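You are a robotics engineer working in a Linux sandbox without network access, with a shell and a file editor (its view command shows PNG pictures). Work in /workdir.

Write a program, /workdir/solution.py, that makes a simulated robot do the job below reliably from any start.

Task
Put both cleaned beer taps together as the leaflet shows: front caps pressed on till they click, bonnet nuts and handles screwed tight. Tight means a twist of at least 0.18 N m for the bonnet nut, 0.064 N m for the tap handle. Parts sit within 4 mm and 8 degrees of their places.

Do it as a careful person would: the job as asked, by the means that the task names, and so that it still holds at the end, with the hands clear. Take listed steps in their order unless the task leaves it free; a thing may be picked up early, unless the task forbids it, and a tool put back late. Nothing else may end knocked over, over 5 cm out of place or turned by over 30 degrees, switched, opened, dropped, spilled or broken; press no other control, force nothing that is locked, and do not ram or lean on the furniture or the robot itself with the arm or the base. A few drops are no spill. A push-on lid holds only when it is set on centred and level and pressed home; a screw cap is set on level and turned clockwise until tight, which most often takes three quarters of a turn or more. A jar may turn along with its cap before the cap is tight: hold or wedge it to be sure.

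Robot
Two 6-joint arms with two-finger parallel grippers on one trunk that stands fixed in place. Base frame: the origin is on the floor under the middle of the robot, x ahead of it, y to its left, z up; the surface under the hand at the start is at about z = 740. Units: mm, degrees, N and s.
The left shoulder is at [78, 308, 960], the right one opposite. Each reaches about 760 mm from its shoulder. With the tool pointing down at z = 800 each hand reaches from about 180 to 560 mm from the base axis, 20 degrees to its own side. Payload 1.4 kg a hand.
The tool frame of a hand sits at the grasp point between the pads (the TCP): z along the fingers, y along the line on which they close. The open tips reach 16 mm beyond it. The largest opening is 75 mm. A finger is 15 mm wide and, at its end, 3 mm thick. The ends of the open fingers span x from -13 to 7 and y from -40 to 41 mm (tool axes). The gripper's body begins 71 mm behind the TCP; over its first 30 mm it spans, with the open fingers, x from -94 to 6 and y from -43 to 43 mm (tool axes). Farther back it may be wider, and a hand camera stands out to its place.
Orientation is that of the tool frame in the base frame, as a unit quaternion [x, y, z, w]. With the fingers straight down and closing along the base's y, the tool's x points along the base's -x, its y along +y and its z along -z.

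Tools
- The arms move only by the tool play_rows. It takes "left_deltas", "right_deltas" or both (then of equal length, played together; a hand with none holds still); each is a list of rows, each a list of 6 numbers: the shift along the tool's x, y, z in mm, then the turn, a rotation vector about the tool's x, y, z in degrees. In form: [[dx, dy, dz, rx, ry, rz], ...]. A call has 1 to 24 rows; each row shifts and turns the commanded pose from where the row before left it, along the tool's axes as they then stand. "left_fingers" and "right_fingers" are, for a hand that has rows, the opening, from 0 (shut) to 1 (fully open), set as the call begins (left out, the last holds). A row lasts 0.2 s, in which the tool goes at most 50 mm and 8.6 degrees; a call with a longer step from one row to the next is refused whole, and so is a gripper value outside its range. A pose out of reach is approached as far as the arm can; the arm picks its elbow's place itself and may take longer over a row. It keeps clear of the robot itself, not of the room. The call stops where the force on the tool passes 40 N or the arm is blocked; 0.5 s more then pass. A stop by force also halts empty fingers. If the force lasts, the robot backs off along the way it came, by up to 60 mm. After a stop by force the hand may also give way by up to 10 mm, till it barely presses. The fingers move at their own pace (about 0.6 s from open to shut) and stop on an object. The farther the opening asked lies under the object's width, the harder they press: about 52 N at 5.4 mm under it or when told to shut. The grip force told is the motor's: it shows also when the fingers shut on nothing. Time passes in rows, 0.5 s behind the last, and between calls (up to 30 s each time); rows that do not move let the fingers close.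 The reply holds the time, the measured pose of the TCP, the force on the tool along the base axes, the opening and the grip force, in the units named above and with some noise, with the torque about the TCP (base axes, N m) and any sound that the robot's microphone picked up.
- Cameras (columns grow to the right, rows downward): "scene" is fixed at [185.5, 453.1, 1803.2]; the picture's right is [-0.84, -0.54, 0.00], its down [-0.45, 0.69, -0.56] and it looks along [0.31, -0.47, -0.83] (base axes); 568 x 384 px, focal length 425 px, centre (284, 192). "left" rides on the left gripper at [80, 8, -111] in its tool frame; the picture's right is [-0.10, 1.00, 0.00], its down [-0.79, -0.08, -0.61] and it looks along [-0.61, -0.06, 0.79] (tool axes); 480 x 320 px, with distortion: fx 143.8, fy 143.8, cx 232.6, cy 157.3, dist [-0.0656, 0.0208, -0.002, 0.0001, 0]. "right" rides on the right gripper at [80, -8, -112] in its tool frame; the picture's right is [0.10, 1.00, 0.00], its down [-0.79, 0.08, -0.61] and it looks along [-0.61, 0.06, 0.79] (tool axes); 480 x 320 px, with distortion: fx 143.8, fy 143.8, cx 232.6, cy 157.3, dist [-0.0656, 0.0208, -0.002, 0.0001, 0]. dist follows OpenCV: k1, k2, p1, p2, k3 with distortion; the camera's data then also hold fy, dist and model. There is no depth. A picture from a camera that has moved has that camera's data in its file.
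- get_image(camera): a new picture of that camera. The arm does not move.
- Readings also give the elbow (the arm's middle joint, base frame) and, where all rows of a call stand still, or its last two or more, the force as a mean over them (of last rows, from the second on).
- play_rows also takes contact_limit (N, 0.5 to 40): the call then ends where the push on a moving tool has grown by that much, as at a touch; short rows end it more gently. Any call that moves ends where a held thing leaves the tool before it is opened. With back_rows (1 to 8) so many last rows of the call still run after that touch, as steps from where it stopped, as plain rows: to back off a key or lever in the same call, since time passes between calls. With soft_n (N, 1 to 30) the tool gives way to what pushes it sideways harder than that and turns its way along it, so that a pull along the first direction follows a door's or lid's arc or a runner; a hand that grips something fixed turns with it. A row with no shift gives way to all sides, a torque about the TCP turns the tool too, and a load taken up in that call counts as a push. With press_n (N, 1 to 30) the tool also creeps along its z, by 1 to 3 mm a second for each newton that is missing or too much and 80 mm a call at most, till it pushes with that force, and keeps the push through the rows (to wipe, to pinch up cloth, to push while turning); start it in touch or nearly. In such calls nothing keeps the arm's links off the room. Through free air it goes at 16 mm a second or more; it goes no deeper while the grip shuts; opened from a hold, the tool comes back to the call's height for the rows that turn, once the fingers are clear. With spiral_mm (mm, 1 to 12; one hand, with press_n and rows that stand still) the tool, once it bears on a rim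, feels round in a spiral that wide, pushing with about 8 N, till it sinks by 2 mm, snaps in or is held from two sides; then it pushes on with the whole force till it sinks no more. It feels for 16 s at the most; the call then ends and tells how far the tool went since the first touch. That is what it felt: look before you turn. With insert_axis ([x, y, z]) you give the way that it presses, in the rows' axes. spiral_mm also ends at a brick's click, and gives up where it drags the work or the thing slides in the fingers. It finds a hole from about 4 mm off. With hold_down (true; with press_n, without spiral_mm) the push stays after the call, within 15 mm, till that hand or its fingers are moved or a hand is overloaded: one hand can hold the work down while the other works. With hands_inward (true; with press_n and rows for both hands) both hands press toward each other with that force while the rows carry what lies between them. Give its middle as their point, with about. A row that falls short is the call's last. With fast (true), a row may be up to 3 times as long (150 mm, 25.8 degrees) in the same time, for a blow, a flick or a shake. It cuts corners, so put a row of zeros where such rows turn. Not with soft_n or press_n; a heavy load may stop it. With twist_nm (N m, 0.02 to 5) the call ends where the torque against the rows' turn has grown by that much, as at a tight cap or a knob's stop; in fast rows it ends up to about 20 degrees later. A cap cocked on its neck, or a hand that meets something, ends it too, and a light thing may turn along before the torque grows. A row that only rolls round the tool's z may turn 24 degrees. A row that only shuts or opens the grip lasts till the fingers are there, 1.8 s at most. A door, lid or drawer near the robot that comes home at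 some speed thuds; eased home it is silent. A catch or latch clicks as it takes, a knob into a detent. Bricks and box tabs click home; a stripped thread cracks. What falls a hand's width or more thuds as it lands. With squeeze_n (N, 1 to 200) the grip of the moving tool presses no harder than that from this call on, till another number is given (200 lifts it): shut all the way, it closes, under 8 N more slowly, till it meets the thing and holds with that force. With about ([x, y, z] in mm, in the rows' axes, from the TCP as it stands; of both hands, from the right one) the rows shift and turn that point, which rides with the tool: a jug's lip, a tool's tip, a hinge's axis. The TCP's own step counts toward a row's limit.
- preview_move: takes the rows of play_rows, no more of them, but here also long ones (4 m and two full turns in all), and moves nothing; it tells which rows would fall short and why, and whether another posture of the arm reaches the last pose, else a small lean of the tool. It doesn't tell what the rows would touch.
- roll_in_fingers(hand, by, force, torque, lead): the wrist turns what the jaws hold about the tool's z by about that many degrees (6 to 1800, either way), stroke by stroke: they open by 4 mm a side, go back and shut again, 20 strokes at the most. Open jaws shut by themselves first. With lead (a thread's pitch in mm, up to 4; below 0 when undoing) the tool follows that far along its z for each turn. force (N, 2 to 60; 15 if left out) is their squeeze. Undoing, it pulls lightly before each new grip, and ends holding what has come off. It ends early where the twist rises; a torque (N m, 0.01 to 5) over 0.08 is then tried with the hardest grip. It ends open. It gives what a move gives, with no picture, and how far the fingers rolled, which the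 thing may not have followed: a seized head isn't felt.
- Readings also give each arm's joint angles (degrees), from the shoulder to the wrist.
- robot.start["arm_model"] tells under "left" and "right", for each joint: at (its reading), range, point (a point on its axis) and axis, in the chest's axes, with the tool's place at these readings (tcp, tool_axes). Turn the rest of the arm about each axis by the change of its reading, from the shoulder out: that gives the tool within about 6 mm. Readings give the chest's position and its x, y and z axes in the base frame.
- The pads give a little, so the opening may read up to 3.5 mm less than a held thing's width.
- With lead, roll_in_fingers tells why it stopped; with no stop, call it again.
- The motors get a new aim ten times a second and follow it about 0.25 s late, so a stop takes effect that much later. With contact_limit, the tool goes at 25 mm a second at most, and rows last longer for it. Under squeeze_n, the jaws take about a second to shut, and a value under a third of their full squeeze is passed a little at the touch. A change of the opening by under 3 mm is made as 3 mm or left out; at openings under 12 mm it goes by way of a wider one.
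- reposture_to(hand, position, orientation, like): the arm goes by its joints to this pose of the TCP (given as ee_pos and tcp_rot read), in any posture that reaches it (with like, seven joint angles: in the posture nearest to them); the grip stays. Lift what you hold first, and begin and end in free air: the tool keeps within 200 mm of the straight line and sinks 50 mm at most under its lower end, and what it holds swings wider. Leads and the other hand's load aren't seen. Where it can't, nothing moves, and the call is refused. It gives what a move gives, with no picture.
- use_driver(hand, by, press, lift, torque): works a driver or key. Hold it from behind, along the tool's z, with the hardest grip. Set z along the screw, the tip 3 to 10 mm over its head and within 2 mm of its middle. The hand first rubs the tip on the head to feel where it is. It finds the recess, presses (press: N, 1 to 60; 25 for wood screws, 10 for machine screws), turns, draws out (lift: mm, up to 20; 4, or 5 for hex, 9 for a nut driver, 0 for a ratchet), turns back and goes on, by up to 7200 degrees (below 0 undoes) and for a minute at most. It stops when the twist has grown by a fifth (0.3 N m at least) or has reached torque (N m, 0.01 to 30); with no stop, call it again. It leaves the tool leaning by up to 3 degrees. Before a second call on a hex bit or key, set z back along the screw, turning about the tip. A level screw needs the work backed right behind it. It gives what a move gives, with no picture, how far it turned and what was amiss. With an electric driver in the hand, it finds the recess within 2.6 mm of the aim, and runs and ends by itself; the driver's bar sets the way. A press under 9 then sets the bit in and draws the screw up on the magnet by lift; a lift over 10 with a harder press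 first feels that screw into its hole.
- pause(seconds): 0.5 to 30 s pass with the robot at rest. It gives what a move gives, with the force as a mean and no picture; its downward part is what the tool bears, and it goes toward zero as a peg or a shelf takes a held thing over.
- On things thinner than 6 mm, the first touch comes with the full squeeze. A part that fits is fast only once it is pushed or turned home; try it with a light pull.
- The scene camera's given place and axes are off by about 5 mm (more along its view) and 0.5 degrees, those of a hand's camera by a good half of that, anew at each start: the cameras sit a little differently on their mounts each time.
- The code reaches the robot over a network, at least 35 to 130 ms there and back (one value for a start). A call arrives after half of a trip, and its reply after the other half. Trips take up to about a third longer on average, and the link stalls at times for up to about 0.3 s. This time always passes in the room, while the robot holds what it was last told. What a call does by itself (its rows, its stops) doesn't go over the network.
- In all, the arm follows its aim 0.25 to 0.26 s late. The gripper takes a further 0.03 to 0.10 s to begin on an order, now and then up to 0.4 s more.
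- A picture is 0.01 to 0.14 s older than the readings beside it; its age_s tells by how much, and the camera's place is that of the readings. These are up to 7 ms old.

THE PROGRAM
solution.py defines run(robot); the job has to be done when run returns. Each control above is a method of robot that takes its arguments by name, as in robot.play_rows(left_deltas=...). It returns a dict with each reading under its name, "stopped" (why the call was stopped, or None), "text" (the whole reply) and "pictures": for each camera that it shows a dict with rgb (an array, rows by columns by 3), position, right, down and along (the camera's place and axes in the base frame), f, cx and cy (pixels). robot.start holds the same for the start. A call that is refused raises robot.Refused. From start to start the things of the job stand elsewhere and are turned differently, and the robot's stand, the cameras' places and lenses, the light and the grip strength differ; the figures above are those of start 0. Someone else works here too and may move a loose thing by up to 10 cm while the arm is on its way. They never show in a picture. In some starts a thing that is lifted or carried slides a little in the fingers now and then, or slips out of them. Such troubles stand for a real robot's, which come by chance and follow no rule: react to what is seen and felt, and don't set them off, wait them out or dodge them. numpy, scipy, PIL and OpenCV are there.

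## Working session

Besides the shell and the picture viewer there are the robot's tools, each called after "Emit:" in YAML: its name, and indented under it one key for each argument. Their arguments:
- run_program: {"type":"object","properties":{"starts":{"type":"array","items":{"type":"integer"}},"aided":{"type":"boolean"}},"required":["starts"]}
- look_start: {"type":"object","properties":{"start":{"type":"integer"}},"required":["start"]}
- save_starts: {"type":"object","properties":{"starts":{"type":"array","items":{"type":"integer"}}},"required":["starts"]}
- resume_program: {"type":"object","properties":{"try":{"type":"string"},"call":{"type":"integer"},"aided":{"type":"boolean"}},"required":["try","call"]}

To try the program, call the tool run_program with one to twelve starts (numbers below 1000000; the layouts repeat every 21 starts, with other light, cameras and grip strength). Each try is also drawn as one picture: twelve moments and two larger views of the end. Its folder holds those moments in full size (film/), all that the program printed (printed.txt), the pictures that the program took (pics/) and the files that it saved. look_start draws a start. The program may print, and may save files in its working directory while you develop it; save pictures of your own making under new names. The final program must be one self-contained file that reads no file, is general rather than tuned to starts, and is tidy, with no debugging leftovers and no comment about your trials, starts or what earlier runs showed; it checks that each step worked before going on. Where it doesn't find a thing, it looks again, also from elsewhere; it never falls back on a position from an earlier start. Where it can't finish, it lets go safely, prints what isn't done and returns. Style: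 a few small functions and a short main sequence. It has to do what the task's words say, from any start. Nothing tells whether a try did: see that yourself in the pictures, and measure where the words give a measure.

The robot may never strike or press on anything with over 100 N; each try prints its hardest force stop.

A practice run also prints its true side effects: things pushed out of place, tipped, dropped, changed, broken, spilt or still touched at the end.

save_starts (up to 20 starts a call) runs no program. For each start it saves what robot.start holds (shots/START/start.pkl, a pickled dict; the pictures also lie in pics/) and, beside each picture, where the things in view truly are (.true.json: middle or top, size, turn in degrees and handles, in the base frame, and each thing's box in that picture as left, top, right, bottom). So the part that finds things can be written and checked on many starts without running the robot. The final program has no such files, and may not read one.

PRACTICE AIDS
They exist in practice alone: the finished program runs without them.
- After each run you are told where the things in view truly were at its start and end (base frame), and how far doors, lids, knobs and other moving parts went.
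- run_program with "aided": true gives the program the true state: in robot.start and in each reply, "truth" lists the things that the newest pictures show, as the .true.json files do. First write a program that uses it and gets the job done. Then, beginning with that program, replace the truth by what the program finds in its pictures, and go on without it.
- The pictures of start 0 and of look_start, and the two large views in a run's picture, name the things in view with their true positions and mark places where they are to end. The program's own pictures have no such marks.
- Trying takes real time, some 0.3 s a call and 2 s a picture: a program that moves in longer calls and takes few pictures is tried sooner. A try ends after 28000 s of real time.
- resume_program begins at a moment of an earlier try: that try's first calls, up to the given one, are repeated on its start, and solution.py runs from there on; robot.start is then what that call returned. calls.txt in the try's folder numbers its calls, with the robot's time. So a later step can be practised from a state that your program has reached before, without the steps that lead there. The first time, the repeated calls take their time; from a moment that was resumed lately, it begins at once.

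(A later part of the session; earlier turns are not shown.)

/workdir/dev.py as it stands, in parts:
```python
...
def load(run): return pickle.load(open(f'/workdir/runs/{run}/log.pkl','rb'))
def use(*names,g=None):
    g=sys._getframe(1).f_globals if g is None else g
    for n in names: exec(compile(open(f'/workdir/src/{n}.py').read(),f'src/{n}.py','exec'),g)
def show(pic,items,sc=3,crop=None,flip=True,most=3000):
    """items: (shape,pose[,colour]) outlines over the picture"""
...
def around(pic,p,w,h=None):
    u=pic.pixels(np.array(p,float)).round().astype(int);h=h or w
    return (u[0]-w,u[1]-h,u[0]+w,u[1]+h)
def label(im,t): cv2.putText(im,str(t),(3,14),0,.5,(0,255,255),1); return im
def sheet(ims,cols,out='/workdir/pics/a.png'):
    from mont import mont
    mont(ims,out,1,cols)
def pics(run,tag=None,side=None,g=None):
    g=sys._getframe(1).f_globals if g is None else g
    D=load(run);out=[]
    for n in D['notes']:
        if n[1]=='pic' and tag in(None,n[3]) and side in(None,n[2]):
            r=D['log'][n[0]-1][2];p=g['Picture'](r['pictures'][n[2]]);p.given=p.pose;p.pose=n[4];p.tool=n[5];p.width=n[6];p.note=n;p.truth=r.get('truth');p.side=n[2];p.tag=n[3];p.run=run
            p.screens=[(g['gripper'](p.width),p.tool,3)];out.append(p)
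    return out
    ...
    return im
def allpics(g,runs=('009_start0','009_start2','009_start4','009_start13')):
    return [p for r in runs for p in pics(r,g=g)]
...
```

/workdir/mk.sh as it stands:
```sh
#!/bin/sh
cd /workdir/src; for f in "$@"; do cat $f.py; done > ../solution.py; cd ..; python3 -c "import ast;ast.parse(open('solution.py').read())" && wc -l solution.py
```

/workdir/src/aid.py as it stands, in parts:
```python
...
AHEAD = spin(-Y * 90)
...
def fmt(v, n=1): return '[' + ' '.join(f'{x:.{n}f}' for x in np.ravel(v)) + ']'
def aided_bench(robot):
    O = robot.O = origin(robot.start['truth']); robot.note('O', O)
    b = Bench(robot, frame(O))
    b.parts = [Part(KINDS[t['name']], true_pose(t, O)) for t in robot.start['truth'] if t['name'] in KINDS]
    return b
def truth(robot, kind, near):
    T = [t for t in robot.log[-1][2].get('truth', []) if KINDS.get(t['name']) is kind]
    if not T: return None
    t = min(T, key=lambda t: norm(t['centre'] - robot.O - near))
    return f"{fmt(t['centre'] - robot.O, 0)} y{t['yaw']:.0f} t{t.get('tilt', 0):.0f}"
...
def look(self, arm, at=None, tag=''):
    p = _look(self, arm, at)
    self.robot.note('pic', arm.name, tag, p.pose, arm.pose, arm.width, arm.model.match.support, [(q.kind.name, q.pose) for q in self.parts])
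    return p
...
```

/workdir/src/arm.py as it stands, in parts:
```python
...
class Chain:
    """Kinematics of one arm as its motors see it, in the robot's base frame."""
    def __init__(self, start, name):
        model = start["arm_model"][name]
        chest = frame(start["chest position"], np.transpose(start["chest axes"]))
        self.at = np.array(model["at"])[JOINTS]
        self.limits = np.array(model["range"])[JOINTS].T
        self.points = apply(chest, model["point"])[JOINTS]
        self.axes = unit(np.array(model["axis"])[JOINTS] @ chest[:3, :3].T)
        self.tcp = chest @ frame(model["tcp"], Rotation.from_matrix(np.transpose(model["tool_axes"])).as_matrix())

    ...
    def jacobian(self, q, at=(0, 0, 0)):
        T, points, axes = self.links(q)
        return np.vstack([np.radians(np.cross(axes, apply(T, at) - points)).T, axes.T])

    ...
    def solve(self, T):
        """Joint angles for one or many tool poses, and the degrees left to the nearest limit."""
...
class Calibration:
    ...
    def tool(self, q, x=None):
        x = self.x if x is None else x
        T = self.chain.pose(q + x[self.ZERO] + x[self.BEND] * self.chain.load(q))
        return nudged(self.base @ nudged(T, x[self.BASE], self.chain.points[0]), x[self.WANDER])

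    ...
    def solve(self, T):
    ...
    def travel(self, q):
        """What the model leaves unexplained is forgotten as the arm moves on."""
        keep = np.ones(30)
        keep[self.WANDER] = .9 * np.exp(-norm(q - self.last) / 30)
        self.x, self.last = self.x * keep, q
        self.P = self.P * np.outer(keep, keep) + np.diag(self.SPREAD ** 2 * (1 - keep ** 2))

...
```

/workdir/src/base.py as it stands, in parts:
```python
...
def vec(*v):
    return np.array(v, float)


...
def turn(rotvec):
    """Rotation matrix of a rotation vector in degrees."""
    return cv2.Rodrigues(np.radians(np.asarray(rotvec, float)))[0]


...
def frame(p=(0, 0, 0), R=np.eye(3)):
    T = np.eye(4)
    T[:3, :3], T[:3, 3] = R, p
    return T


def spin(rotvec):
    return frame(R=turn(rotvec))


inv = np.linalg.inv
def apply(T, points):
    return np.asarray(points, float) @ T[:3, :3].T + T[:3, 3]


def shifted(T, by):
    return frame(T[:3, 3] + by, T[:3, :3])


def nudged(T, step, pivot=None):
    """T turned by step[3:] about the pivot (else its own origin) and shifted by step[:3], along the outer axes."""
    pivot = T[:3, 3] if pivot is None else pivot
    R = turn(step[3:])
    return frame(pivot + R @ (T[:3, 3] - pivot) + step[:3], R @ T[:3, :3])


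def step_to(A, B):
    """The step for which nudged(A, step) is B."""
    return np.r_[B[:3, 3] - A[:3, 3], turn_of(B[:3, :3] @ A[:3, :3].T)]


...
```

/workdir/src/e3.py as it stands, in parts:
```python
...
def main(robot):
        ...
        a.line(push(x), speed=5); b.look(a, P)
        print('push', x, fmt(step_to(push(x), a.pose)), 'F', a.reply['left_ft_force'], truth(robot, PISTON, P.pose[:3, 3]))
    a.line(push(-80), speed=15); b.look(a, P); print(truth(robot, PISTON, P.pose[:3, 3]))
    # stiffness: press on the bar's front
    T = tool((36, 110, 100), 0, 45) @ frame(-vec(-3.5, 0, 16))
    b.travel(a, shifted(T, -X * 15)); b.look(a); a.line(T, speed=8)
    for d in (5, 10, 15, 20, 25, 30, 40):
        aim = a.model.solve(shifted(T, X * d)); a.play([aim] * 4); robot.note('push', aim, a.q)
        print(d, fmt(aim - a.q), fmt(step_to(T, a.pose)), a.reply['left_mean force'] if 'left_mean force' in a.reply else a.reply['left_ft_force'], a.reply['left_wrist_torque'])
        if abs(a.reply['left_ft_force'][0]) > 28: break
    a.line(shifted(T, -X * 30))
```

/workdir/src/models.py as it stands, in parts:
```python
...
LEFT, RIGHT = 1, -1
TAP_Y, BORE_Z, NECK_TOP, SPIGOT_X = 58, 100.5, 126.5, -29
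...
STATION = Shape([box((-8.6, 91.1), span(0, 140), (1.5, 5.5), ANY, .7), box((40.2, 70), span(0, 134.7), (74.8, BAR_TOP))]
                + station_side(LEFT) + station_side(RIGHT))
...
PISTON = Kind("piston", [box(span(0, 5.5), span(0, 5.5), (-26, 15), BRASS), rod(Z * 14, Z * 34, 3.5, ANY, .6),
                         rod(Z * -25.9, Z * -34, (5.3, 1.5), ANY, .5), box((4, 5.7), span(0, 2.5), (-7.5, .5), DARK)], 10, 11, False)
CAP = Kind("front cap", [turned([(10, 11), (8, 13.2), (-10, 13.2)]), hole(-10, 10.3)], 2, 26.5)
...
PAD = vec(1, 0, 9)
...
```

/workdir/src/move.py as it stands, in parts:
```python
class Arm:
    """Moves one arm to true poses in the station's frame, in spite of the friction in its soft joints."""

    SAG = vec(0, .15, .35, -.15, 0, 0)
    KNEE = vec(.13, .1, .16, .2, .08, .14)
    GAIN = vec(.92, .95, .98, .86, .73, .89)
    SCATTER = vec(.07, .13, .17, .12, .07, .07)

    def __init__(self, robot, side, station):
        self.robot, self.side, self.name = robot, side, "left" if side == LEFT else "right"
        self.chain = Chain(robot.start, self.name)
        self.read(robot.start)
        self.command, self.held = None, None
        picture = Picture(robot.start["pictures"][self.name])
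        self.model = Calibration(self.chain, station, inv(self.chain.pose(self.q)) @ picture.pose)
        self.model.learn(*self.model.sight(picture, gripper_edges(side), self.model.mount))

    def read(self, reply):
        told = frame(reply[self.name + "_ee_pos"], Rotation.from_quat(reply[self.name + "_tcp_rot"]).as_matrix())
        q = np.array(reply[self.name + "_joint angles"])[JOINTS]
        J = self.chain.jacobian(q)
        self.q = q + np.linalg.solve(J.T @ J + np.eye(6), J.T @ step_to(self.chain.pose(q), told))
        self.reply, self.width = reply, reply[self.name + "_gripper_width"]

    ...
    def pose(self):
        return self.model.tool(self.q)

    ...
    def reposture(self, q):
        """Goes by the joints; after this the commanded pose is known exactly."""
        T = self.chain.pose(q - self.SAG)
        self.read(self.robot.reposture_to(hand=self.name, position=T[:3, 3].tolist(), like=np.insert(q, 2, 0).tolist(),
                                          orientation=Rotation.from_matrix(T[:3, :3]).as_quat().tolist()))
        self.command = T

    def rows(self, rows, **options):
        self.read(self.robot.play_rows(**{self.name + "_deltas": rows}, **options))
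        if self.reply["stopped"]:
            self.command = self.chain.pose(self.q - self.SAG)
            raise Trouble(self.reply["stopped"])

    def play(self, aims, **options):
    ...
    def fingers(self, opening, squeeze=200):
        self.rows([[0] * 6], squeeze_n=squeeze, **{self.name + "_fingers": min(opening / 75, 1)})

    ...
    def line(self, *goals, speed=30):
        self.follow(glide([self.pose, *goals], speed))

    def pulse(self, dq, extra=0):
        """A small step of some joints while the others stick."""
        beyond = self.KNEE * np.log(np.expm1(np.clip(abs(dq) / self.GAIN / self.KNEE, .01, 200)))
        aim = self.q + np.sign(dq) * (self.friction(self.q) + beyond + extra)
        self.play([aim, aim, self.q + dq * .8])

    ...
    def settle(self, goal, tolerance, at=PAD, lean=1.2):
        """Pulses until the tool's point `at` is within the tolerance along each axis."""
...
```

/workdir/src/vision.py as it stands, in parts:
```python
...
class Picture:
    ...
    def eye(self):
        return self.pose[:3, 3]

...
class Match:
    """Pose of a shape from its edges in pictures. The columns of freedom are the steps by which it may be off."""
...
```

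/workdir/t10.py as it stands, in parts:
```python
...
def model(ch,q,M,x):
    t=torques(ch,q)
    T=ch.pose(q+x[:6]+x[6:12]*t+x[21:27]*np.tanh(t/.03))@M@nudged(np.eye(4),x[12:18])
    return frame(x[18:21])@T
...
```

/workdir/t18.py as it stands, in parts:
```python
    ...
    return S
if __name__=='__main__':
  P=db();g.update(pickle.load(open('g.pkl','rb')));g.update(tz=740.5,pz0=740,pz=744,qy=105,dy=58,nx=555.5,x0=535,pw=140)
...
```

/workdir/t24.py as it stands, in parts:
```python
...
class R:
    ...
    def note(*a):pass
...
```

Emit:
run_program:
  starts: [0,1,17]
  aided: true

```text
start 0: the program ran to its end; ended at 66 s after 57 calls; force stops 0; side effects: none; picture: runs/010_start0/film.png
truly, at the start (base frame, mm): valve piston middle [425.0, 260.0, 767.0], turned -90.0 degrees; ball lever middle [495.0, 260.0, 788.0], turned -90.0 degrees; ball washer middle [457.0, 198.0, 756.0], turned -84.0 degrees; brass collar middle [399.0, 56.0, 746.0], turned -64.0 degrees; beer badge middle [567.0, 160.0, 787.0], turned -90.0 degrees; valve piston middle [425.0, -340.0, 767.0], turned -90.0 degrees; ball lever middle [495.0, -340.0, 788.0], turned -90.0 degrees; brass collar middle [415.0, -527.0, 746.0], turned -25.0 degrees; water badge middle [567.0, -440.0, 787.0], turned -90.0 degrees; front cap middle [446.0, 134.0, 763.0], turned -105.0 degrees; bonnet nut middle [520.0, 188.0, 761.0], turned -57.0 degrees; tap handle middle [567.0, 260.0, 797.0], turned -90.0 degrees; front cap middle [478.0, -395.0, 763.0], turned -74.0 degrees; bonnet nut middle [499.0, -456.0, 761.0], turned -151.0 degrees; tap handle middle [583.0, -319.0, 761.0], turned 31.0 degrees
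truly, at the end (base frame, mm): valve piston middle [452.0, -62.0, 745.0], turned 162.0 degrees; ball lever middle [495.0, 260.0, 788.0], turned -90.0 degrees; ball washer middle [457.0, 198.0, 756.0], turned -84.0 degrees; brass collar middle [399.0, 56.0, 746.0], turned -64.0 degrees; beer badge middle [567.0, 160.0, 787.0], turned -90.0 degrees; valve piston middle [425.0, -340.0, 767.0], turned -90.0 degrees; ball lever middle [495.0, -340.0, 788.0], turned -90.0 degrees; ball washer middle [478.0, -24.0, 746.0], turned -47.0 degrees; brass collar middle [415.0, -527.0, 746.0], turned -25.0 degrees; water badge middle [567.0, -440.0, 787.0], turned -90.0 degrees; front cap middle [446.0, 134.0, 763.0], turned -105.0 degrees; bonnet nut middle [520.0, 188.0, 761.0], turned -57.0 degrees; tap handle middle [567.0, 260.0, 797.0], turned -90.0 degrees; front cap middle [478.0, -395.0, 763.0], turned -74.0 degrees; bonnet nut middle [499.0, -456.0, 761.0], turned -151.0 degrees; tap handle middle [583.0, -319.0, 761.0], turned 31.0 degrees
  loc [0.2 -0.0 0.7 0.1 -0.2 1.0] sup 0.58 n202
  loc [-0.6 0.1 0.4 0.1 -0.1 -0.1] sup 0.55 n284
err [0.4 -1.0 -0.2 0.4 -0.3 -0.0]
w 10.1 51.7
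  loc [-0.1 -0.4 0.0 -0.0 0.4 0.4] sup 0.52 n42
  est [-125.5 301.4 -23.6 0.2 0.2 1.3] true [-128 359 76] y-89 t0
  loc [-0.1 0.7 0.3 0.0 -0.3 -0.5] sup 0.43 n40
  est [-80.1 4.1 -0.8 0.8 -0.4 -0.7] true [-84 62 99] y-91 t1
  loc [-0.1 -0.0 0.1 0.0 -0.2 -0.0] sup 0.51 n40
  est [-65.5 -0.2 0.2 0.3 -0.1 -0.2] true [-69 57 100] y-90 t1
  loc [-0.1 0.0 0.1 0.0 0.0 -0.0] sup 0.46 n40
  est [-65.8 -0.1 0.3 0.3 -0.1 -0.2] true [-69 57 100] y-90 t1
F [-4.1, 3.1, -0.6]
  loc [-0.0 -0.1 0.0 -0.0 -0.7 0.0] sup 0.48 n42
  est [-51.5 1.6 -0.5 0.6 -0.3 -0.3] true [-55 59 99] y-90 t1
F [-1.2, -0.2, 1.4]
  loc [-0.2 -0.3 -0.3 0.0 0.9 0.1] sup 0.51 n41
  est [-51.1 0.7 -1.1 1.6 3.2 -1.1] true [-55 58 99] y-91 t4
F [-11.7, 6.7, 1.8]
  loc [-0.1 0.1 -0.0 -0.0 0.2 -0.4] sup 0.48 n44
  est [-50.8 1.0 -0.8 2.8 4.2 -2.3] true [-55 58 99] y-92 t5
true [-103 38 5] y162 t0
push -55 [-0.5 -0.4 2.3 0.1 -0.1 -0.4] F [0.0, -0.1, -0.2] [-103 38 5] y162 t0
push -45 [0.3 -0.2 2.6 0.3 0.1 -0.3] F [-0.6, 0.2, 0.4] [-103 38 5] y162 t0
push -39 [2.5 -3.7 3.2 -0.6 -0.5 -0.0] F [2.5, -2.7, 0.7] [-103 38 5] y162 t0
push -35 [1.2 0.4 3.1 0.1 -0.1 -0.0] F [1.0, -0.5, 0.8] [-103 38 5] y162 t0
push -31 [-0.2 -1.5 5.1 -0.1 -0.3 -0.1] F [-2.8, 1.6, -0.2] [-103 38 5] y162 t0
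[-103 38 5] y162 t0
5 [-0.1 1.1 -0.8 -0.6 -0.0 -0.1] [1.0 0.8 4.4 0.1 0.3 -0.1] [-6.59, 4.11, -0.48] [-0.02, -0.06, 0.04]
10 [-0.4 1.5 -1.0 -1.6 -0.1 -0.4] [1.5 0.9 4.8 0.5 1.0 -0.0] [-8.91, 5.02, -0.04] [0.01, -0.09, 0.06]
15 [-0.6 1.7 -1.0 -2.9 -0.1 -0.3] [2.1 0.9 5.1 1.0 1.8 -0.3] [-10.42, 5.04, 0.9] [0.02, -0.07, 0.08]
20 [-0.8 1.9 -0.9 -4.3 -0.0 -0.3] [2.5 1.0 5.2 1.6 2.7 -0.6] [-11.52, 4.56, 2.11] [-0.02, -0.04, 0.08]
25 [-1.1 2.1 -0.9 -5.5 -0.1 -0.1] [2.8 1.5 5.2 2.4 3.5 -0.9] [-13.64, 6.02, 2.7] [0.0, -0.09, 0.12]
30 [-1.2 2.5 -1.3 -6.4 -0.0 -0.1] [3.3 1.7 5.3 2.8 4.3 -1.1] [-15.06, 6.09, 3.54] [0.01, -0.08, 0.11]
40 [-1.6 2.8 -1.1 -8.9 0.3 -0.1] [4.4 1.7 5.4 3.6 6.2 -1.6] [-18.21, 6.35, 4.48] [-0.04, -0.28, 0.08]
real 75 cpu 3

start 1: the program ran to its end; ended at 66 s after 57 calls; force stops 0; side effects: none; picture: runs/010_start1/film.png
truly, at the start (base frame, mm): valve piston middle [375.0, 410.0, 767.0], turned -90.0 degrees; ball lever middle [445.0, 410.0, 788.0], turned -90.0 degrees; brass collar middle [416.0, 85.0, 746.0], turned 18.0 degrees; beer badge middle [517.0, 310.0, 787.0], turned -90.0 degrees; valve piston middle [375.0, -190.0, 767.0], turned -90.0 degrees; ball lever middle [445.0, -190.0, 788.0], turned -90.0 degrees; ball washer middle [382.0, -304.0, 756.0], turned 84.0 degrees; brass collar middle [488.0, -78.0, 749.0], turned -104.0 degrees; water badge middle [517.0, -290.0, 787.0], turned -90.0 degrees; front cap middle [379.0, 302.0, 763.0], turned -81.0 degrees; bonnet nut middle [471.0, 300.0, 761.0], turned -76.0 degrees; tap handle middle [506.0, 385.0, 761.0], turned -19.0 degrees; front cap middle [358.0, -226.0, 763.0], turned -84.0 degrees; bonnet nut middle [446.0, -259.0, 761.0], turned -142.0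 degrees; tap handle middle [517.0, -190.0, 797.0], turned -90.0 degrees
truly, at the end (base frame, mm): valve piston middle [439.0, 153.0, 745.0], turned 12.0 degrees; ball lever middle [445.0, 410.0, 788.0], turned -90.0 degrees; ball washer middle [507.0, 464.0, 746.0], turned 47.0 degrees; brass collar middle [416.0, 85.0, 746.0], turned 18.0 degrees; beer badge middle [517.0, 310.0, 787.0], turned -90.0 degrees; valve piston middle [375.0, -190.0, 767.0], turned -90.0 degrees; ball lever middle [445.0, -190.0, 788.0], turned -90.0 degrees; ball washer middle [382.0, -304.0, 756.0], turned 84.0 degrees; brass collar middle [488.0, -78.0, 749.0], turned -104.0 degrees; water badge middle [517.0, -290.0, 787.0], turned -90.0 degrees; front cap middle [379.0, 302.0, 763.0], turned -81.0 degrees; bonnet nut middle [471.0, 300.0, 761.0], turned -76.0 degrees; tap handle middle [506.0, 385.0, 761.0], turned -19.0 degrees; front cap middle [358.0, -226.0, 763.0], turned -84.0 degrees; bonnet nut middle [446.0, -259.0, 761.0], turned -142.0 degrees; tap handle middle [517.0, -190.0, 797.0], turned -90.0 degrees
  loc [0.3 0.2 0.6 -0.1 -0.1 0.5] sup 0.59 n195
  loc [-0.5 -0.0 0.2 -0.1 -0.3 -0.0] sup 0.55 n266
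err [0.1 0.3 -0.2 -0.2 -0.7 0.3]
w 9.9 49.4
  loc [-0.1 0.1 0.1 0.0 0.3 0.0] sup 0.48 n45
  est [-126.8 302.4 -23.6 -0.3 0.2 0.6] true [-130 360 76] y-90 t0
  loc [-0.1 -0.5 -0.0 -0.0 0.9 0.6] sup 0.40 n46
  est [-78.8 6.0 -2.9 0.9 1.4 0.4] true [-83 64 97] y-91 t1
  loc [-0.0 0.8 -0.0 0.1 0.2 -0.5] sup 0.43 n46
  est [-64.9 -0.4 -0.1 0.3 0.6 -1.0] true [-69 57 100] y-91 t1
  loc [-0.2 -0.3 -0.1 0.0 -0.6 0.1] sup 0.41 n46
  est [-64.9 -0.8 -0.1 -0.4 -0.1 -0.2] true [-69 57 100] y-91 t0
F [-1.0, 1.2, -0.2]
  loc [-0.2 -0.0 0.1 0.0 -0.5 0.0] sup 0.47 n45
  est [-52.2 -0.2 -0.1 0.2 -0.2 -0.4] true [-56 57 100] y-91 t0
F [-6.0, 2.2, 3.0]
  loc [-0.1 -0.2 -0.0 0.1 1.5 0.6] sup 0.40 n44
  est [-50.4 -0.7 -1.2 1.1 3.9 -0.9] true [-55 57 99] y-92 t3
F [-10.6, 1.0, 9.1]
  loc [-0.2 0.2 0.1 0.1 -0.4 0.1] sup 0.47 n48
  est [-50.4 0.0 -1.2 2.3 3.8 -2.1] true [-54 58 99] y-93 t4
true [-76 98 6] y-178 t94
push -55 [0.5 -2.3 1.9 -0.1 -0.1 -0.5] F [-0.2, 0.5, -0.3] [-66 103 5] y12 t0
push -45 [0.7 -1.4 1.6 -0.4 -0.2 -0.6] F [-1.5, -0.1, 0.4] [-66 103 5] y12 t0
push -39 [-0.6 -0.1 1.1 -0.1 0.1 -0.1] F [0.4, -0.2, 0.8] [-66 103 5] y12 t0
push -35 [-0.8 -1.8 1.6 -0.2 -0.2 -0.2] F [-1.8, 0.0, 0.0] [-66 103 5] y12 t0
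push -31 [-0.6 -0.4 2.0 0.1 -0.0 -0.3] F [0.1, -0.1, 0.1] [-66 103 5] y12 t0
[-66 103 5] y12 t0
5 [-0.2 0.9 -0.6 -0.5 0.3 0.2] [1.1 -1.0 2.4 0.0 0.2 -0.5] [-5.14, 1.38, -0.29] [0.02, -0.06, 0.03]
10 [-0.4 1.5 -1.1 -1.2 0.2 -0.0] [1.4 -1.0 2.4 0.2 0.8 -0.5] [-7.23, 1.58, 1.15] [-0.01, -0.06, 0.0]
15 [-0.6 1.9 -1.2 -2.5 0.0 -0.1] [1.7 -0.8 2.3 0.5 1.7 -0.6] [-9.58, 1.88, 3.27] [0.02, -0.03, 0.07]
20 [-0.8 2.3 -1.5 -3.5 -0.1 -0.3] [2.1 -0.6 2.3 0.8 2.4 -0.6] [-11.57, 1.71, 4.11] [0.0, -0.08, 0.06]
25 [-1.0 2.7 -1.5 -4.8 -0.1 -0.2] [2.6 -0.3 2.2 1.3 3.4 -0.8] [-13.71, 1.96, 6.38] [0.01, -0.06, 0.05]
30 [-1.1 3.0 -1.5 -6.3 -0.0 -0.2] [2.9 0.0 2.3 1.6 4.4 -1.0] [-15.38, 2.14, 7.62] [0.0, -0.02, 0.06]
40 [-1.4 3.8 -1.7 -8.7 0.0 -0.3] [3.9 0.4 2.5 2.1 6.2 -1.2] [-19.58, 2.58, 10.38] [0.02, -0.32, 0.07]
real 77 cpu 3

start 17: the program ran to its end; ended at 71 s after 62 calls; force stops 0; side effects: none; picture: runs/010_start17/film.png
truly, at the start (base frame, mm): valve piston middle [425.0, 210.0, 767.0], turned -90.0 degrees; ball lever middle [495.0, 210.0, 788.0], turned -90.0 degrees; brass collar middle [441.0, -217.0, 746.0], turned -148.0 degrees; beer badge middle [567.0, 110.0, 787.0], turned -90.0 degrees; valve piston middle [425.0, -390.0, 767.0], turned -90.0 degrees; ball lever middle [495.0, -390.0, 788.0], turned -90.0 degrees; ball washer middle [450.0, -588.0, 746.0], turned 114.0 degrees; brass collar middle [475.0, -91.0, 746.0], turned 11.0 degrees; water badge middle [567.0, -490.0, 787.0], turned -90.0 degrees; front cap middle [431.0, 116.0, 763.0], turned -96.0 degrees; bonnet nut middle [495.0, 151.0, 761.0], turned -29.0 degrees; tap handle middle [567.0, 210.0, 797.0], turned -90.0 degrees; front cap middle [477.0, -504.0, 763.0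], turned -74.0 degrees; bonnet nut middle [497.0, -450.0, 761.0], turned -103.0 degrees; tap handle middle [567.0, -390.0, 797.0], turned -90.0 degrees
truly, at the end (base frame, mm): valve piston middle [454.0, -62.0, 745.0], turned 116.0 degrees; ball lever middle [495.0, 210.0, 788.0], turned -90.0 degrees; ball washer middle [523.0, 102.0, 756.0], turned -31.0 degrees; brass collar middle [441.0, -217.0, 746.0], turned -148.0 degrees; beer badge middle [567.0, 110.0, 787.0], turned -90.0 degrees; valve piston middle [425.0, -390.0, 767.0], turned -90.0 degrees; ball lever middle [495.0, -390.0, 788.0], turned -90.0 degrees; ball washer middle [450.0, -588.0, 746.0], turned 114.0 degrees; brass collar middle [476.0, -91.0, 746.0], turned 11.0 degrees; water badge middle [567.0, -490.0, 787.0], turned -90.0 degrees; front cap middle [431.0, 116.0, 763.0], turned -96.0 degrees; bonnet nut middle [495.0, 151.0, 761.0], turned -29.0 degrees; tap handle middle [567.0, 210.0, 797.0], turned -90.0 degrees; front cap middle [477.0, -504.0, 763.0], turned -74.0 degrees; bonnet nut middle [497.0, -450.0, 761.0], turned -103.0 degrees; tap handle middle [567.0, -390.0, 797.0], turned -90.0 degrees
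  loc [0.5 -0.1 0.5 0.0 -0.3 -0.1] sup 0.61 n198
  loc [-0.3 0.0 0.2 -0.0 0.0 -0.2] sup 0.58 n279
err [0.8 0.5 -0.1 -0.1 0.2 0.0]
w 10.1 53.1
  loc [-0.1 -0.7 0.2 -0.1 1.1 0.4] sup 0.48 n44
  est [-124.7 300.7 -22.4 -0.1 0.7 0.0] true [-129 359 78] y-90 t0
  loc [-0.2 0.5 0.0 -0.0 -2.1 -0.2] sup 0.54 n47
  est [-80.7 0.7 -9.9 0.7 -1.2 -0.2] true [-86 59 90] y-90 t1
  loc [-0.1 0.1 -0.0 0.1 0.3 -0.2] sup 0.48 n48
  est [-65.9 1.0 0.2 0.3 0.2 -0.5] true [-71 59 100] y-90 t1
  loc [-0.1 -0.1 0.0 -0.0 -0.3 -0.0] sup 0.52 n44
  est [-65.7 0.7 1.1 -0.3 0.3 -0.3] true [-70 59 101] y-90 t2
F [1.1, -0.2, -0.2]
  loc [-0.1 -0.2 -0.1 0.0 0.1 0.1] sup 0.48 n44
  est [-52.0 0.6 -0.6 0.4 0.5 0.0] true [-56 58 100] y-90 t2
F [-3.7, 3.0, 0.5]
  loc [-0.0 0.0 0.3 -0.0 -0.2 0.1] sup 0.55 n47
  est [-50.2 0.5 -1.3 1.2 1.9 -0.9] true [-55 58 99] y-91 t3
F [-6.6, 1.1, 2.5]
  loc [-0.2 -0.1 -0.1 0.1 0.5 0.2] sup 0.49 n45
  est [-50.1 0.6 -0.8 2.9 3.7 -1.4] true [-55 58 99] y-92 t5
true [-96 79 13] y121 t57
push -55 [-0.2 -0.8 3.1 -0.0 -0.3 0.0] F [-3.9, 5.6, -1.3] [-101 88 5] y116 t0
push -45 [-1.2 -0.1 1.2 0.0 0.1 -0.0] F [-0.4, 0.6, 0.1] [-101 88 5] y116 t0
push -39 [0.3 -0.2 1.5 0.0 0.2 -0.1] F [-1.7, 1.4, 0.1] [-101 88 5] y116 t0
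push -35 [-1.9 -1.2 0.5 0.1 0.2 -0.2] F [-2.8, 2.6, -0.6] [-101 88 5] y116 t0
push -31 [-0.1 1.0 2.3 0.1 0.1 0.2] F [-1.9, 2.0, -1.0] [-101 88 5] y116 t0
[-101 88 5] y116 t0
5 [-0.2 1.3 -0.9 -0.3 0.0 -0.0] [1.9 -0.7 6.8 -0.1 0.0 -0.2] [-8.39, 6.12, -1.24] [-0.06, -0.08, 0.03]
10 [-0.5 1.6 -1.1 -1.4 -0.1 -0.3] [2.4 -0.8 6.9 0.5 0.7 -0.2] [-9.79, 6.63, -0.39] [-0.02, -0.1, 0.07]
15 [-0.7 2.6 -2.9 -1.3 -0.2 -0.2] [2.7 -0.6 7.0 1.0 1.2 -0.5] [-10.31, 6.48, -0.05] [-0.01, -0.05, 0.1]
20 [-1.0 2.9 -3.0 -2.6 -0.2 -0.2] [3.3 -0.8 7.3 1.7 2.1 -0.7] [-8.54, 3.75, 1.6] [0.0, -0.05, 0.13]
Traceback (most recent call last):
  File "solution.py", line 713, in run
    try: main(R)
         ~~~~^^^
  File "solution.py", line 784, in main
    aim = a.model.solve(shifted(T, X * d)); a.play([aim] * 4); robot.note('push', aim, a.q)
  File "solution.py", line 505, in solve
    raise Trouble("a pose is out of reach")
<run_path>.Trouble: a pose is out of reach
real 88 cpu 3
```

```bash
cd /workdir; python3 - <<'E'
s=open('dev.py').read()
s=s.replace("p.screens=[(g['gripper'](p.width),p.tool,3)];out.append(p)","p.screens=[(g['gripper'](round(p.width)),p.tool,1)];out.append(p)")
s+='''
def things(p,g=None):
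    g=sys._getframe(1).f_globals if g is None else g
    K={k.name:k for k in g.values() if type(k).__name__=='Kind'}
    return [(K[n].shape,T,(0,255,0)) for n,T in p.note[8]]
'''
open('dev.py','w').write(s)
E
cat > t25.py <<'E'
from dev import *
use('base','vision','models')
P=pics('010_start0');ims=[]
for i in (5,7,8,9,10,11):
    p=P[i];c=around(p,(-40,58,100),48,48)
    ims.append(label(show(p,[],5,c),i))
ims.append(show(P[7],[(STATION,np.eye(4))]+things(P[7]),5,around(P[7],(-40,58,100),48,48)))
ims.append(show(P[12],[],10,around(P[12],(-29,58,100),24,24)))
ims.append(show(P[-1],[],10,around(P[-1],(-29,58,100),24,24)))
sheet(ims,3)
E
python3 t25.py
```

```text
(no output)
```

View /workdir/pics/a.png

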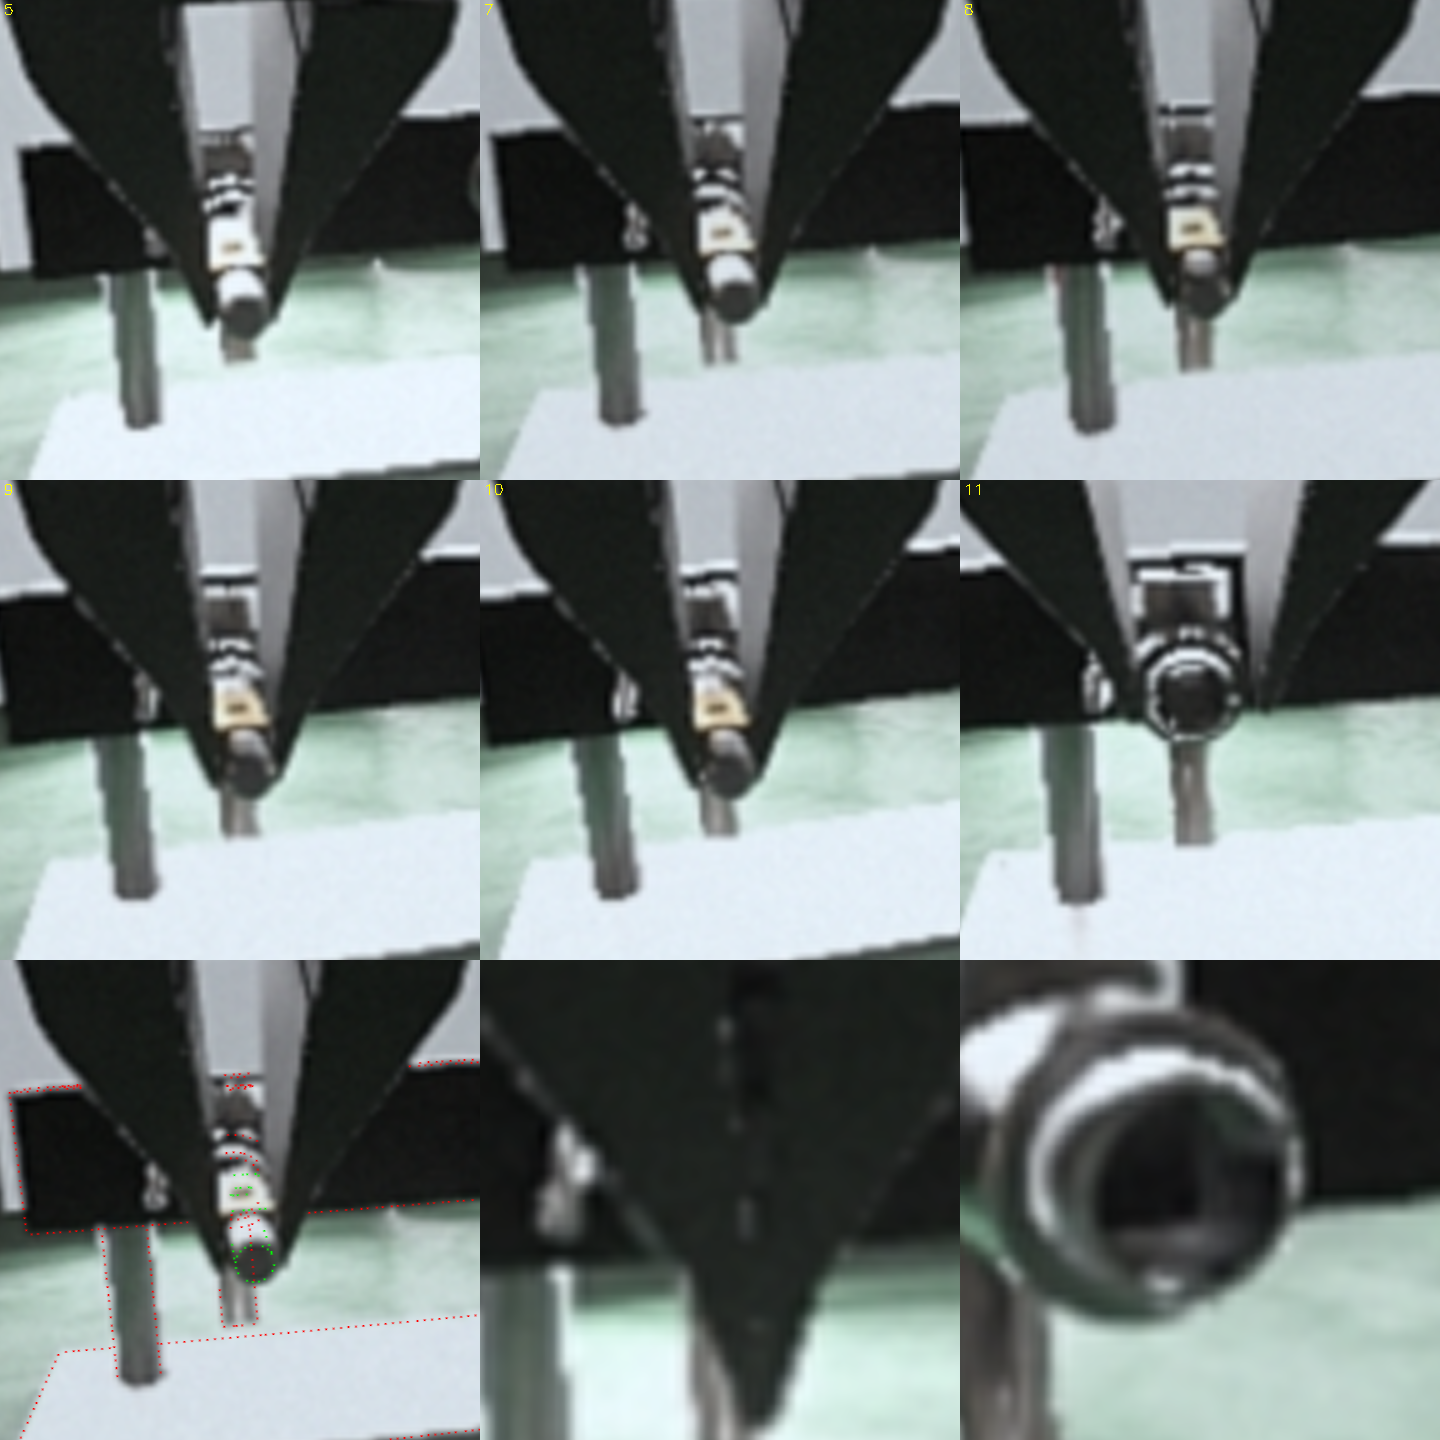

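```bash
cd /workdir; cat > lag.py <<'E'
from dev import *
use('base','vision','models','arm','move')
def replay(run):
    """per arm list of (aims (joint), q before, q after, reply, kw)"""
    D=load(run);out={}
    for name in('left','right'):
        a=Arm.__new__(Arm);a.name=name;a.chain=Chain(D['start'],name);a.read(D['start']);C=None;L=[]
        for n,k,r in D['log']:
            if n=='reposture_to' and k['hand']==name:
                C=frame(k['position'],Rotation.from_quat(k['orientation']).as_matrix());a.read(r)
            if n=='play_rows' and name+'_deltas' in k and C is not None:
                T=[C]
                for row in k[name+'_deltas']: C=C@frame(row[:3],turn(row[3:]));T.append(C)
                q0=a.q;a.read(r);L.append((a.chain.solve(np.array(T))[0],q0,a.q,r,k))
                if r['stopped']: C=None
        out[name]=(a.chain,L)
    return out
if __name__=='__main__':
  import matplotlib
E
cat > t26.py <<'E'
import sys;sys.argv=['x']
exec(open('lag.py').read().split("if __name__")[0])
rows=[]
for ri,run in enumerate(('009_start0','009_start2','009_start4','009_start13','010_start0','010_start1','010_start17')):
    for name,(ch,L) in replay(run).items():
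        for A,q0,q1,r,k in L:
            if len(A)<6 or np.abs(A[-2]-A[-3]).max()>.05: continue
            lead=A[-2]-A[-1];ld=ch.load(q1)
            for j in range(6):
                if abs(lead[j])>.4 and np.sign(lead[j])==np.sign(q1[j]-q0[j]) and abs(q1[j]-q0[j])>1.5 and np.sign(A[-3][j]-A[-6][j])==np.sign(lead[j]):
                    rows.append((ri,name=='left',j,np.sign(lead[j]),A[-2][j]-q1[j],ld[j],q1[j],A[-3][j]-A[-5][j],A[-1][j]+Arm.SAG[j]-q1[j]))
R=np.array(rows,float);pickle.dump(R,open('lag.pkl','wb'))
for j in range(6):
    r=R[(R[:,2]==j)&(R[:,0]<4)];s=r[:,3];ld=r[:,5]
    M=np.c_[s,s*abs(ld),np.ones(len(s)),ld,s*np.minimum(abs(r[:,7]),4)]
    c=np.linalg.lstsq(M,r[:,4],rcond=1e-6)[0];e=r[:,4]-M@c
    print(j,len(r),'load',ld.min().round(2),ld.max().round(2),c.round(3),'res',e.std().round(3),'now',r[:,8].std().round(3))
    print('   bias',np.array([e[(r[:,0]==i)&(r[:,1]==l)].mean() for i in range(4) for l in(0,1)]),'fric',np.array([(e*s)[(r[:,0]==i)&(r[:,1]==l)].mean() for i in range(4) for l in(0,1)]))
E
python3 t26.py
```

```text
0 229 load 0.0 0.0 [ 0.45  0.   -0.    0.    0.03] res 0.155 now 0.169
   bias [-0.02 -0.04  0.03 -0.02 -0.03  0.07  0.01  0.01] fric [-0.02 -0.02  0.03 -0.02  0.01  0.03 -0.03  0.02]
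1 155 load 3.81 14.17 [ 0.32  0.11  0.16 -0.04  0.04] res 0.183 now 0.228
   bias [ 0.01 -0.02  0.16 -0.09 -0.03 -0.1   0.09 -0.02] fric [-0.03  0.01  0.13  0.01 -0.03 -0.07  0.06 -0.07]
2 183 load 3.43 6.58 [ 0.41  0.07 -0.23  0.02  0.05] res 0.286 now 0.311
   bias [ 0.05  0.19 -0.08  0.15 -0.15  0.05  0.04 -0.24] fric [ 0.01 -0.13  0.03 -0.1   0.11  0.01 -0.06  0.12]
3 220 load 0.52 1.55 [ 0.55  0.24 -0.02 -0.02  0.14] res 0.3 now 0.449
   bias [ 0.01 -0.08 -0.18 -0.01  0.13 -0.02 -0.14  0.28] fric [-0.05 -0.11  0.1  -0.01  0.07  0.05 -0.12  0.04]
4 233 load -0.34 0.41 [ 0.63  0.44 -0.01 -0.61  0.09] res 0.157 now 0.261
   bias [-0.02 -0.04  0.02 -0.05  0.01  0.08 -0.02  0.01] fric [-0.05  0.02 -0.01  0.14 -0.04 -0.09  0.02  0.  ]
5 221 load -0.0 0.0 [  0.61 -18.86  -0.03  25.66   0.1 ] res 0.17 now 0.204
   bias [ 0.01 -0.01  0.02 -0.07 -0.02  0.05  0.01  0.01] fric [-0.12 -0.06 -0.08  0.13  0.09 -0.02  0.1  -0.06]
```

```bash
cd /workdir; cat > t27.py <<'E'
exec(open('lag.py').read().split("if __name__")[0])
rows=[]
for run in('010_start0','010_start1'):
    ch,L=replay(run)['left']
    for A,q0,q1,r,k in L:
        if len(A)==5 and 'left_mean force' in r and abs(r['left_mean force'][0])>3:
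            J=ch.jacobian(q1);tau=np.degrees(J[:3].T)@np.array(r['left_mean force'])/1000+J[3:].T@np.array(r['left_wrist_torque'])
            print(A[-1]-q1,tau,np.degrees(-tau/vec(80,80,80,10,10,10)))
print(r['text'])
E
python3 t27.py
```

```text
[-0.13  0.93 -1.18 -0.42 -0.   -0.1 ] [-0.26  1.01  2.18  1.6   0.21 -0.14] [ 0.18 -0.72 -1.56 -9.14 -1.18  0.79]
[-0.39  1.3  -1.37 -1.5  -0.13 -0.36] [-0.08  0.99  2.62  2.05  0.24 -0.18] [  0.06  -0.71  -1.88 -11.76  -1.4    1.06]
[-0.6   1.56 -1.36 -2.73 -0.06 -0.32] [ 0.33  0.6   2.6   2.25  0.18 -0.17] [ -0.24  -0.43  -1.86 -12.9   -1.04   0.99]
[-0.83  1.74 -1.22 -4.11 -0.05 -0.27] [ 0.9  -0.03  2.29  2.28  0.03 -0.12] [ -0.64   0.02  -1.64 -13.09  -0.17   0.69]
[-1.05  1.98 -1.28 -5.33 -0.11 -0.08] [ 0.7  -0.13  2.65  2.77  0.18 -0.16] [ -0.5    0.1   -1.9  -15.87  -1.02   0.94]
[-1.24  2.38 -1.64 -6.23 -0.01 -0.07] [ 1.08 -0.48  2.62  2.99  0.11 -0.18] [ -0.78   0.34  -1.88 -17.14  -0.62   1.01]
[-1.56  2.68 -1.42 -8.78  0.33 -0.1 ] [ 1.88 -0.94  2.62  3.4  -0.03 -0.17] [ -1.35   0.67  -1.87 -19.47   0.18   0.97]
[-0.22  0.73 -0.91 -0.32  0.26  0.19] [ 0.09  0.58  1.81  1.01  0.07 -0.06] [-0.06 -0.41 -1.3  -5.77 -0.42  0.35]
[-0.44  1.3  -1.42 -1.03  0.16 -0.  ] [ 0.34  0.08  1.95  1.18  0.02 -0.07] [-0.24 -0.06 -1.4  -6.78 -0.09  0.38]
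[-0.64  1.71 -1.52 -2.35  0.03 -0.14] [ 0.47 -0.66  2.    1.39  0.08 -0.06] [-0.34  0.47 -1.43 -7.98 -0.47  0.32]
[-0.84  2.19 -1.85 -3.32 -0.08 -0.26] [ 0.85 -0.94  2.24  1.6  -0.01 -0.04] [-0.61  0.67 -1.6  -9.18  0.06  0.23]
[-1.01  2.53 -1.86 -4.68 -0.12 -0.22] [ 1.06 -1.79  2.15  1.78 -0.01 -0.06] [ -0.76   1.28  -1.54 -10.18   0.06   0.37]
[-1.13  2.89 -1.87 -6.12 -0.05 -0.19] [ 1.21 -2.19  2.28  2.03 -0.03 -0.06] [ -0.87   1.57  -1.64 -11.64   0.2    0.33]
[-1.39  3.6  -2.08 -8.52  0.04 -0.25] [ 1.6  -3.38  2.39  2.37  0.02 -0.08] [ -1.15   2.42  -1.71 -13.58  -0.12   0.47]
time_s: 65.9
left_ee_pos: [495.6, 152.2, 863.3]
left_tcp_rot: [-0.021, 0.909, -0.013, 0.416]
left_ft_force: [1.0, -0.7, -0.7]
left_wrist_torque: [0.0, 0.09, 0.01]
left_gripper_width: 0.0
left_finger_force: 38.7
left_joint angles: [23.1, 20.5, 0.0, 120.2, -7.6, 107.0, 18.4]
left_elbow: [163.1, 256.0, 1206.9]
right_ee_pos: [273.7, -351.8, 961.4]
right_tcp_rot: [-0.003, 0.967, -0.005, 0.255]
right_ft_force: [-0.1, -0.3, 0.5]
right_wrist_torque: [-0.02, 0.07, 0.0]
right_gripper_width: 74.9
right_finger_force: 0.0
right_joint angles: [-16.4, -29.6, 0.0, 132.6, 48.4, 82.4, -14.8]
right_elbow: [-46.1, -269.0, 1189.9]
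left joints allow a turn about the tool's z of: [140.0, -100.0]
chest position: [-0.1, 0.1, 960.1]
chest axes: [[1.0, 0.0, 0.0], [0.0, 1.0, 0.0], [0.0, 0.0, 1.0]]
```

```bash
cd /workdir; python3 - <<'E'
s=open('src/move.py').read()
s=s.replace('''    SCATTER = vec(.07, .13, .17, .12, .07, .07)
''','''    SCATTER = vec(.07, .13, .17, .12, .07, .07)
    STIFFNESS = np.radians(vec(80, 80, 80, 10, 10, 10))
''')
s=s.replace('''    def pulse(self''','''    def bearing(self, q, force, at):
        """How far each joint's aim has to lead for the tool's point `at` to press with this force."""
        return np.degrees(force @ self.chain.jacobian(q, at)[:3]) / 1000 / self.STIFFNESS

    def pulse(self''')
open('src/move.py','w').write(s)
E
cat > src/job0.py <<'E'
LOUD = True
def say(*a):
    if LOUD: print(*a)
def heard(arm):
    return [l for l in arm.reply['text'].splitlines() if 'sound' in l or 'hear' in l or 'click' in l]
def locate(pictures, part, freedom):
    m = Match(pictures, part.kind.shape, part.pose, freedom)
    if m.support > .25: part.pose = m.pose
    return m
def park(b):
    for a in b.arms.values():
        a.reposture(a.model.solve(tool((-230, a.side * 400, 220), 0, 30)))
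def fetch(b, a, P, G, spread=(1.5, 1.5, .5, 1, 1, 3)):
    P0 = P.pose
    b.travel(a, shifted(P.pose @ G, Z * 90)); pics = [b.look(a, P)]; a.fingers(P.kind.width + 18)
    a.line(shifted(P.pose @ G, Z * 30)); pics.append(b.look(a, P))
    locate(pics, P, np.diag(spread))
    a.settle(shifted(P.pose @ G, Z * 30), (2, 2, 3), lean=2)
    a.line(shifted(P.pose @ G, Z * 3), speed=12); pics.append(b.look(a, P)); P.pose = P0; m = locate(pics, P, np.diag(spread))
    a.settle(P.pose @ G, (1, 1, .8))
    a.fingers(0)
    b.look(a, P); P.in_hand = inv(a.pose) @ P.pose; P.in_hand[1, 3] = 0; a.held = P; P.gripped = P.in_hand
    say(P.kind.name, 'loc', fmt(m.step), f'{m.support:.2f} w', a.width, 'G err', fmt(step_to(inv(G), P.in_hand)))
    a.line(shifted(a.pose, Z * 50), speed=20)
def hold(b, a):
    P = a.held; pic = b.look(a, P)
    P.pose = a.pose @ P.gripped
    m = locate([pic], P, np.kron(np.eye(2), a.pose[:3, :3]) @ np.diag([.7, .5, .7, .7, 2, .7]))
    P.in_hand = inv(a.pose) @ P.pose
    return m
def aim(b, a, goal, tol, at):
    P = a.held
    for i in range(5):
        m = hold(b, a)
        e = step_to(goal @ frame(at), P.pose @ frame(at))
        if (abs(e[:3]) < np.array(tol) * 1.3).all() and (abs(e[3:]) < 1.6).all(): break
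        a.settle(goal @ inv(P.in_hand), tol, apply(P.in_hand, at))
    return e, i, m
def where(b, a, seat, at=(0, 0, 0)):
    P = a.held
    return step_to(seat @ frame(at), a.pose @ P.in_hand @ frame(at))
E
cat > src/e4.py <<'E'
def main(robot):
    b = aided_bench(robot); park(b)
    for side in (LEFT, RIGHT):
        a = b.arms[side]
        mine = lambda kind: max([p for p in b.parts if p.kind is kind and not p.fitted], key=lambda p: side * p.pose[1, 3])
        P = mine(PISTON)
        fetch(b, a, P, frame(Z * P.kind.grip) @ tool((0, 0, 0), 0, -48) @ frame(-PAD))
        mouth = frame((SPIGOT_X, side * TAP_Y, BORE_Z)) @ AHEAD; face = -Z * 26
        at = lambda d, y=0, z=0, tilt=0: nudged(mouth, vec(d, y, z, 0, -tilt, 0)) @ frame(-face)
        b.travel(a, at(-25) @ inv(P.in_hand))
        for y, z, tilt in ((0, 0, 0), (0, 0, 0), (0, .8, 0), (0, 1.5, 7), (1, 1.5, 7), (-1, 1.5, 7), (0, 1.5, 7), (0, 1.5, 7), (0, 1.5, 7)):
            hold(b, a); a.line(at(-3, y, z, tilt) @ inv(P.in_hand), speed=8)
            e, i, m = aim(b, a, at(-2, y, z, tilt), (1, .4, .4), face)
            a.line(at(3, y, z - .5 * (tilt > 0), tilt) @ inv(P.in_hand), speed=3); w1 = where(b, a, at(0), face)
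            a.line(at(12, 0, -1.5 * (tilt > 0)) @ inv(P.in_hand), speed=3); w2 = where(b, a, at(0), face)
            a.line(at(25) @ inv(P.in_hand), speed=4); w3 = where(b, a, at(0), face)
            say((y, z, tilt), fmt(e[:3]), i, '|', fmt(w1[:3]), fmt(w2[:3]), fmt(w3))
            robot.n = getattr(robot, 'n', 0) + 1 if 'n' in robot.__dict__ else 1
            if robot.n >= 7 and w3[0] > 20: break
            a.line(at(-6) @ inv(P.in_hand), speed=6)
        robot.n = 0
        if w3[0] < 20: continue
        a.fingers(25); P.pose = a.pose @ P.in_hand; a.held = P.in_hand = None; P.fitted = True
        push = lambda x: tool((x, side * TAP_Y, BORE_Z - 10), 0, 40) @ frame(-vec(-3.5, 0, 16))
        a.line(push(-80), speed=15); b.look(a, P); say('true', truth(robot, PISTON, P.pose[:3, 3])); a.fingers(0); a.settle(push(-72), (3, 1, 2))
        for x in (-50, -39, -33, -20):
            a.line(push(x), speed=5); b.look(a, P)
            say('push', x, fmt(step_to(push(0), a.pose)), truth(robot, PISTON, P.pose[:3, 3]), heard(a))
        a.line(push(-80), speed=15); a.fingers(50); P.pose = at(50); b.look(a, P); say(truth(robot, PISTON, P.pose[:3, 3]))
        P = mine(CAP)
        P.pose = P.pose @ spin(Z * np.degrees(np.arctan2(P.pose[2, 1], P.pose[2, 0])))
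        fetch(b, a, P, frame(Z * P.kind.grip) @ tool((0, 0, 0), 0, -45) @ frame(-PAD))
        face = -Z * 10
        b.travel(a, at(-25) @ inv(P.in_hand)); hold(b, a); a.line(at(-4) @ inv(P.in_hand), speed=8)
        e, i, m = aim(b, a, at(-3), (1, .4, .4), face); say(fmt(e), i, fmt(m.step), m.support, truth(robot, CAP, P.pose[:3, 3]))
        a.line(at(8) @ inv(P.in_hand), speed=3); hold(b, a); say(fmt(where(b, a, at(0), face)), truth(robot, CAP, P.pose[:3, 3]), heard(a))
        q = a.model.solve(at(8) @ inv(P.in_hand)); last = 0; tip = apply(P.in_hand, face)
        for F in (4, 8, 12, 16, 20, 25, 30):
            a.play([q + a.bearing(q, X * f, tip) for f in (np.r_[np.linspace(last, F, 4), F, F])]); last = F
            s = heard(a); b.look(a, P)
            say(F, fmt(where(b, a, at(0), face)), a.reply[a.name + '_ft_force'], truth(robot, CAP, P.pose[:3, 3]), s)
            if s: break
        a.play([q + a.bearing(q, X * f, tip) for f in np.linspace(last, 0, 6)])
        a.fingers(45); P.pose = a.pose @ P.in_hand; a.held = P.in_hand = None; P.fitted = True
        a.line(shifted(a.pose, vec(-40, 0, 20)), speed=15); b.look(a, P); say(truth(robot, CAP, P.pose[:3, 3]), truth(robot, PISTON, P.pose[:3, 3]))
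        b.travel(a, tool((-230, a.side * 400, 220), 0, 30))
E
sed -i 's/robot.n = getattr(robot, .n., 0) + 1 if .n. in robot.__dict__ else 1/robot.n += 1/; s/b = aided_bench(robot); park(b)/b = aided_bench(robot); park(b); robot.n = 0/' src/e4.py
./mk.sh base vision models arm move bench rec aid job0 e4
```

```text
832 solution.py
```

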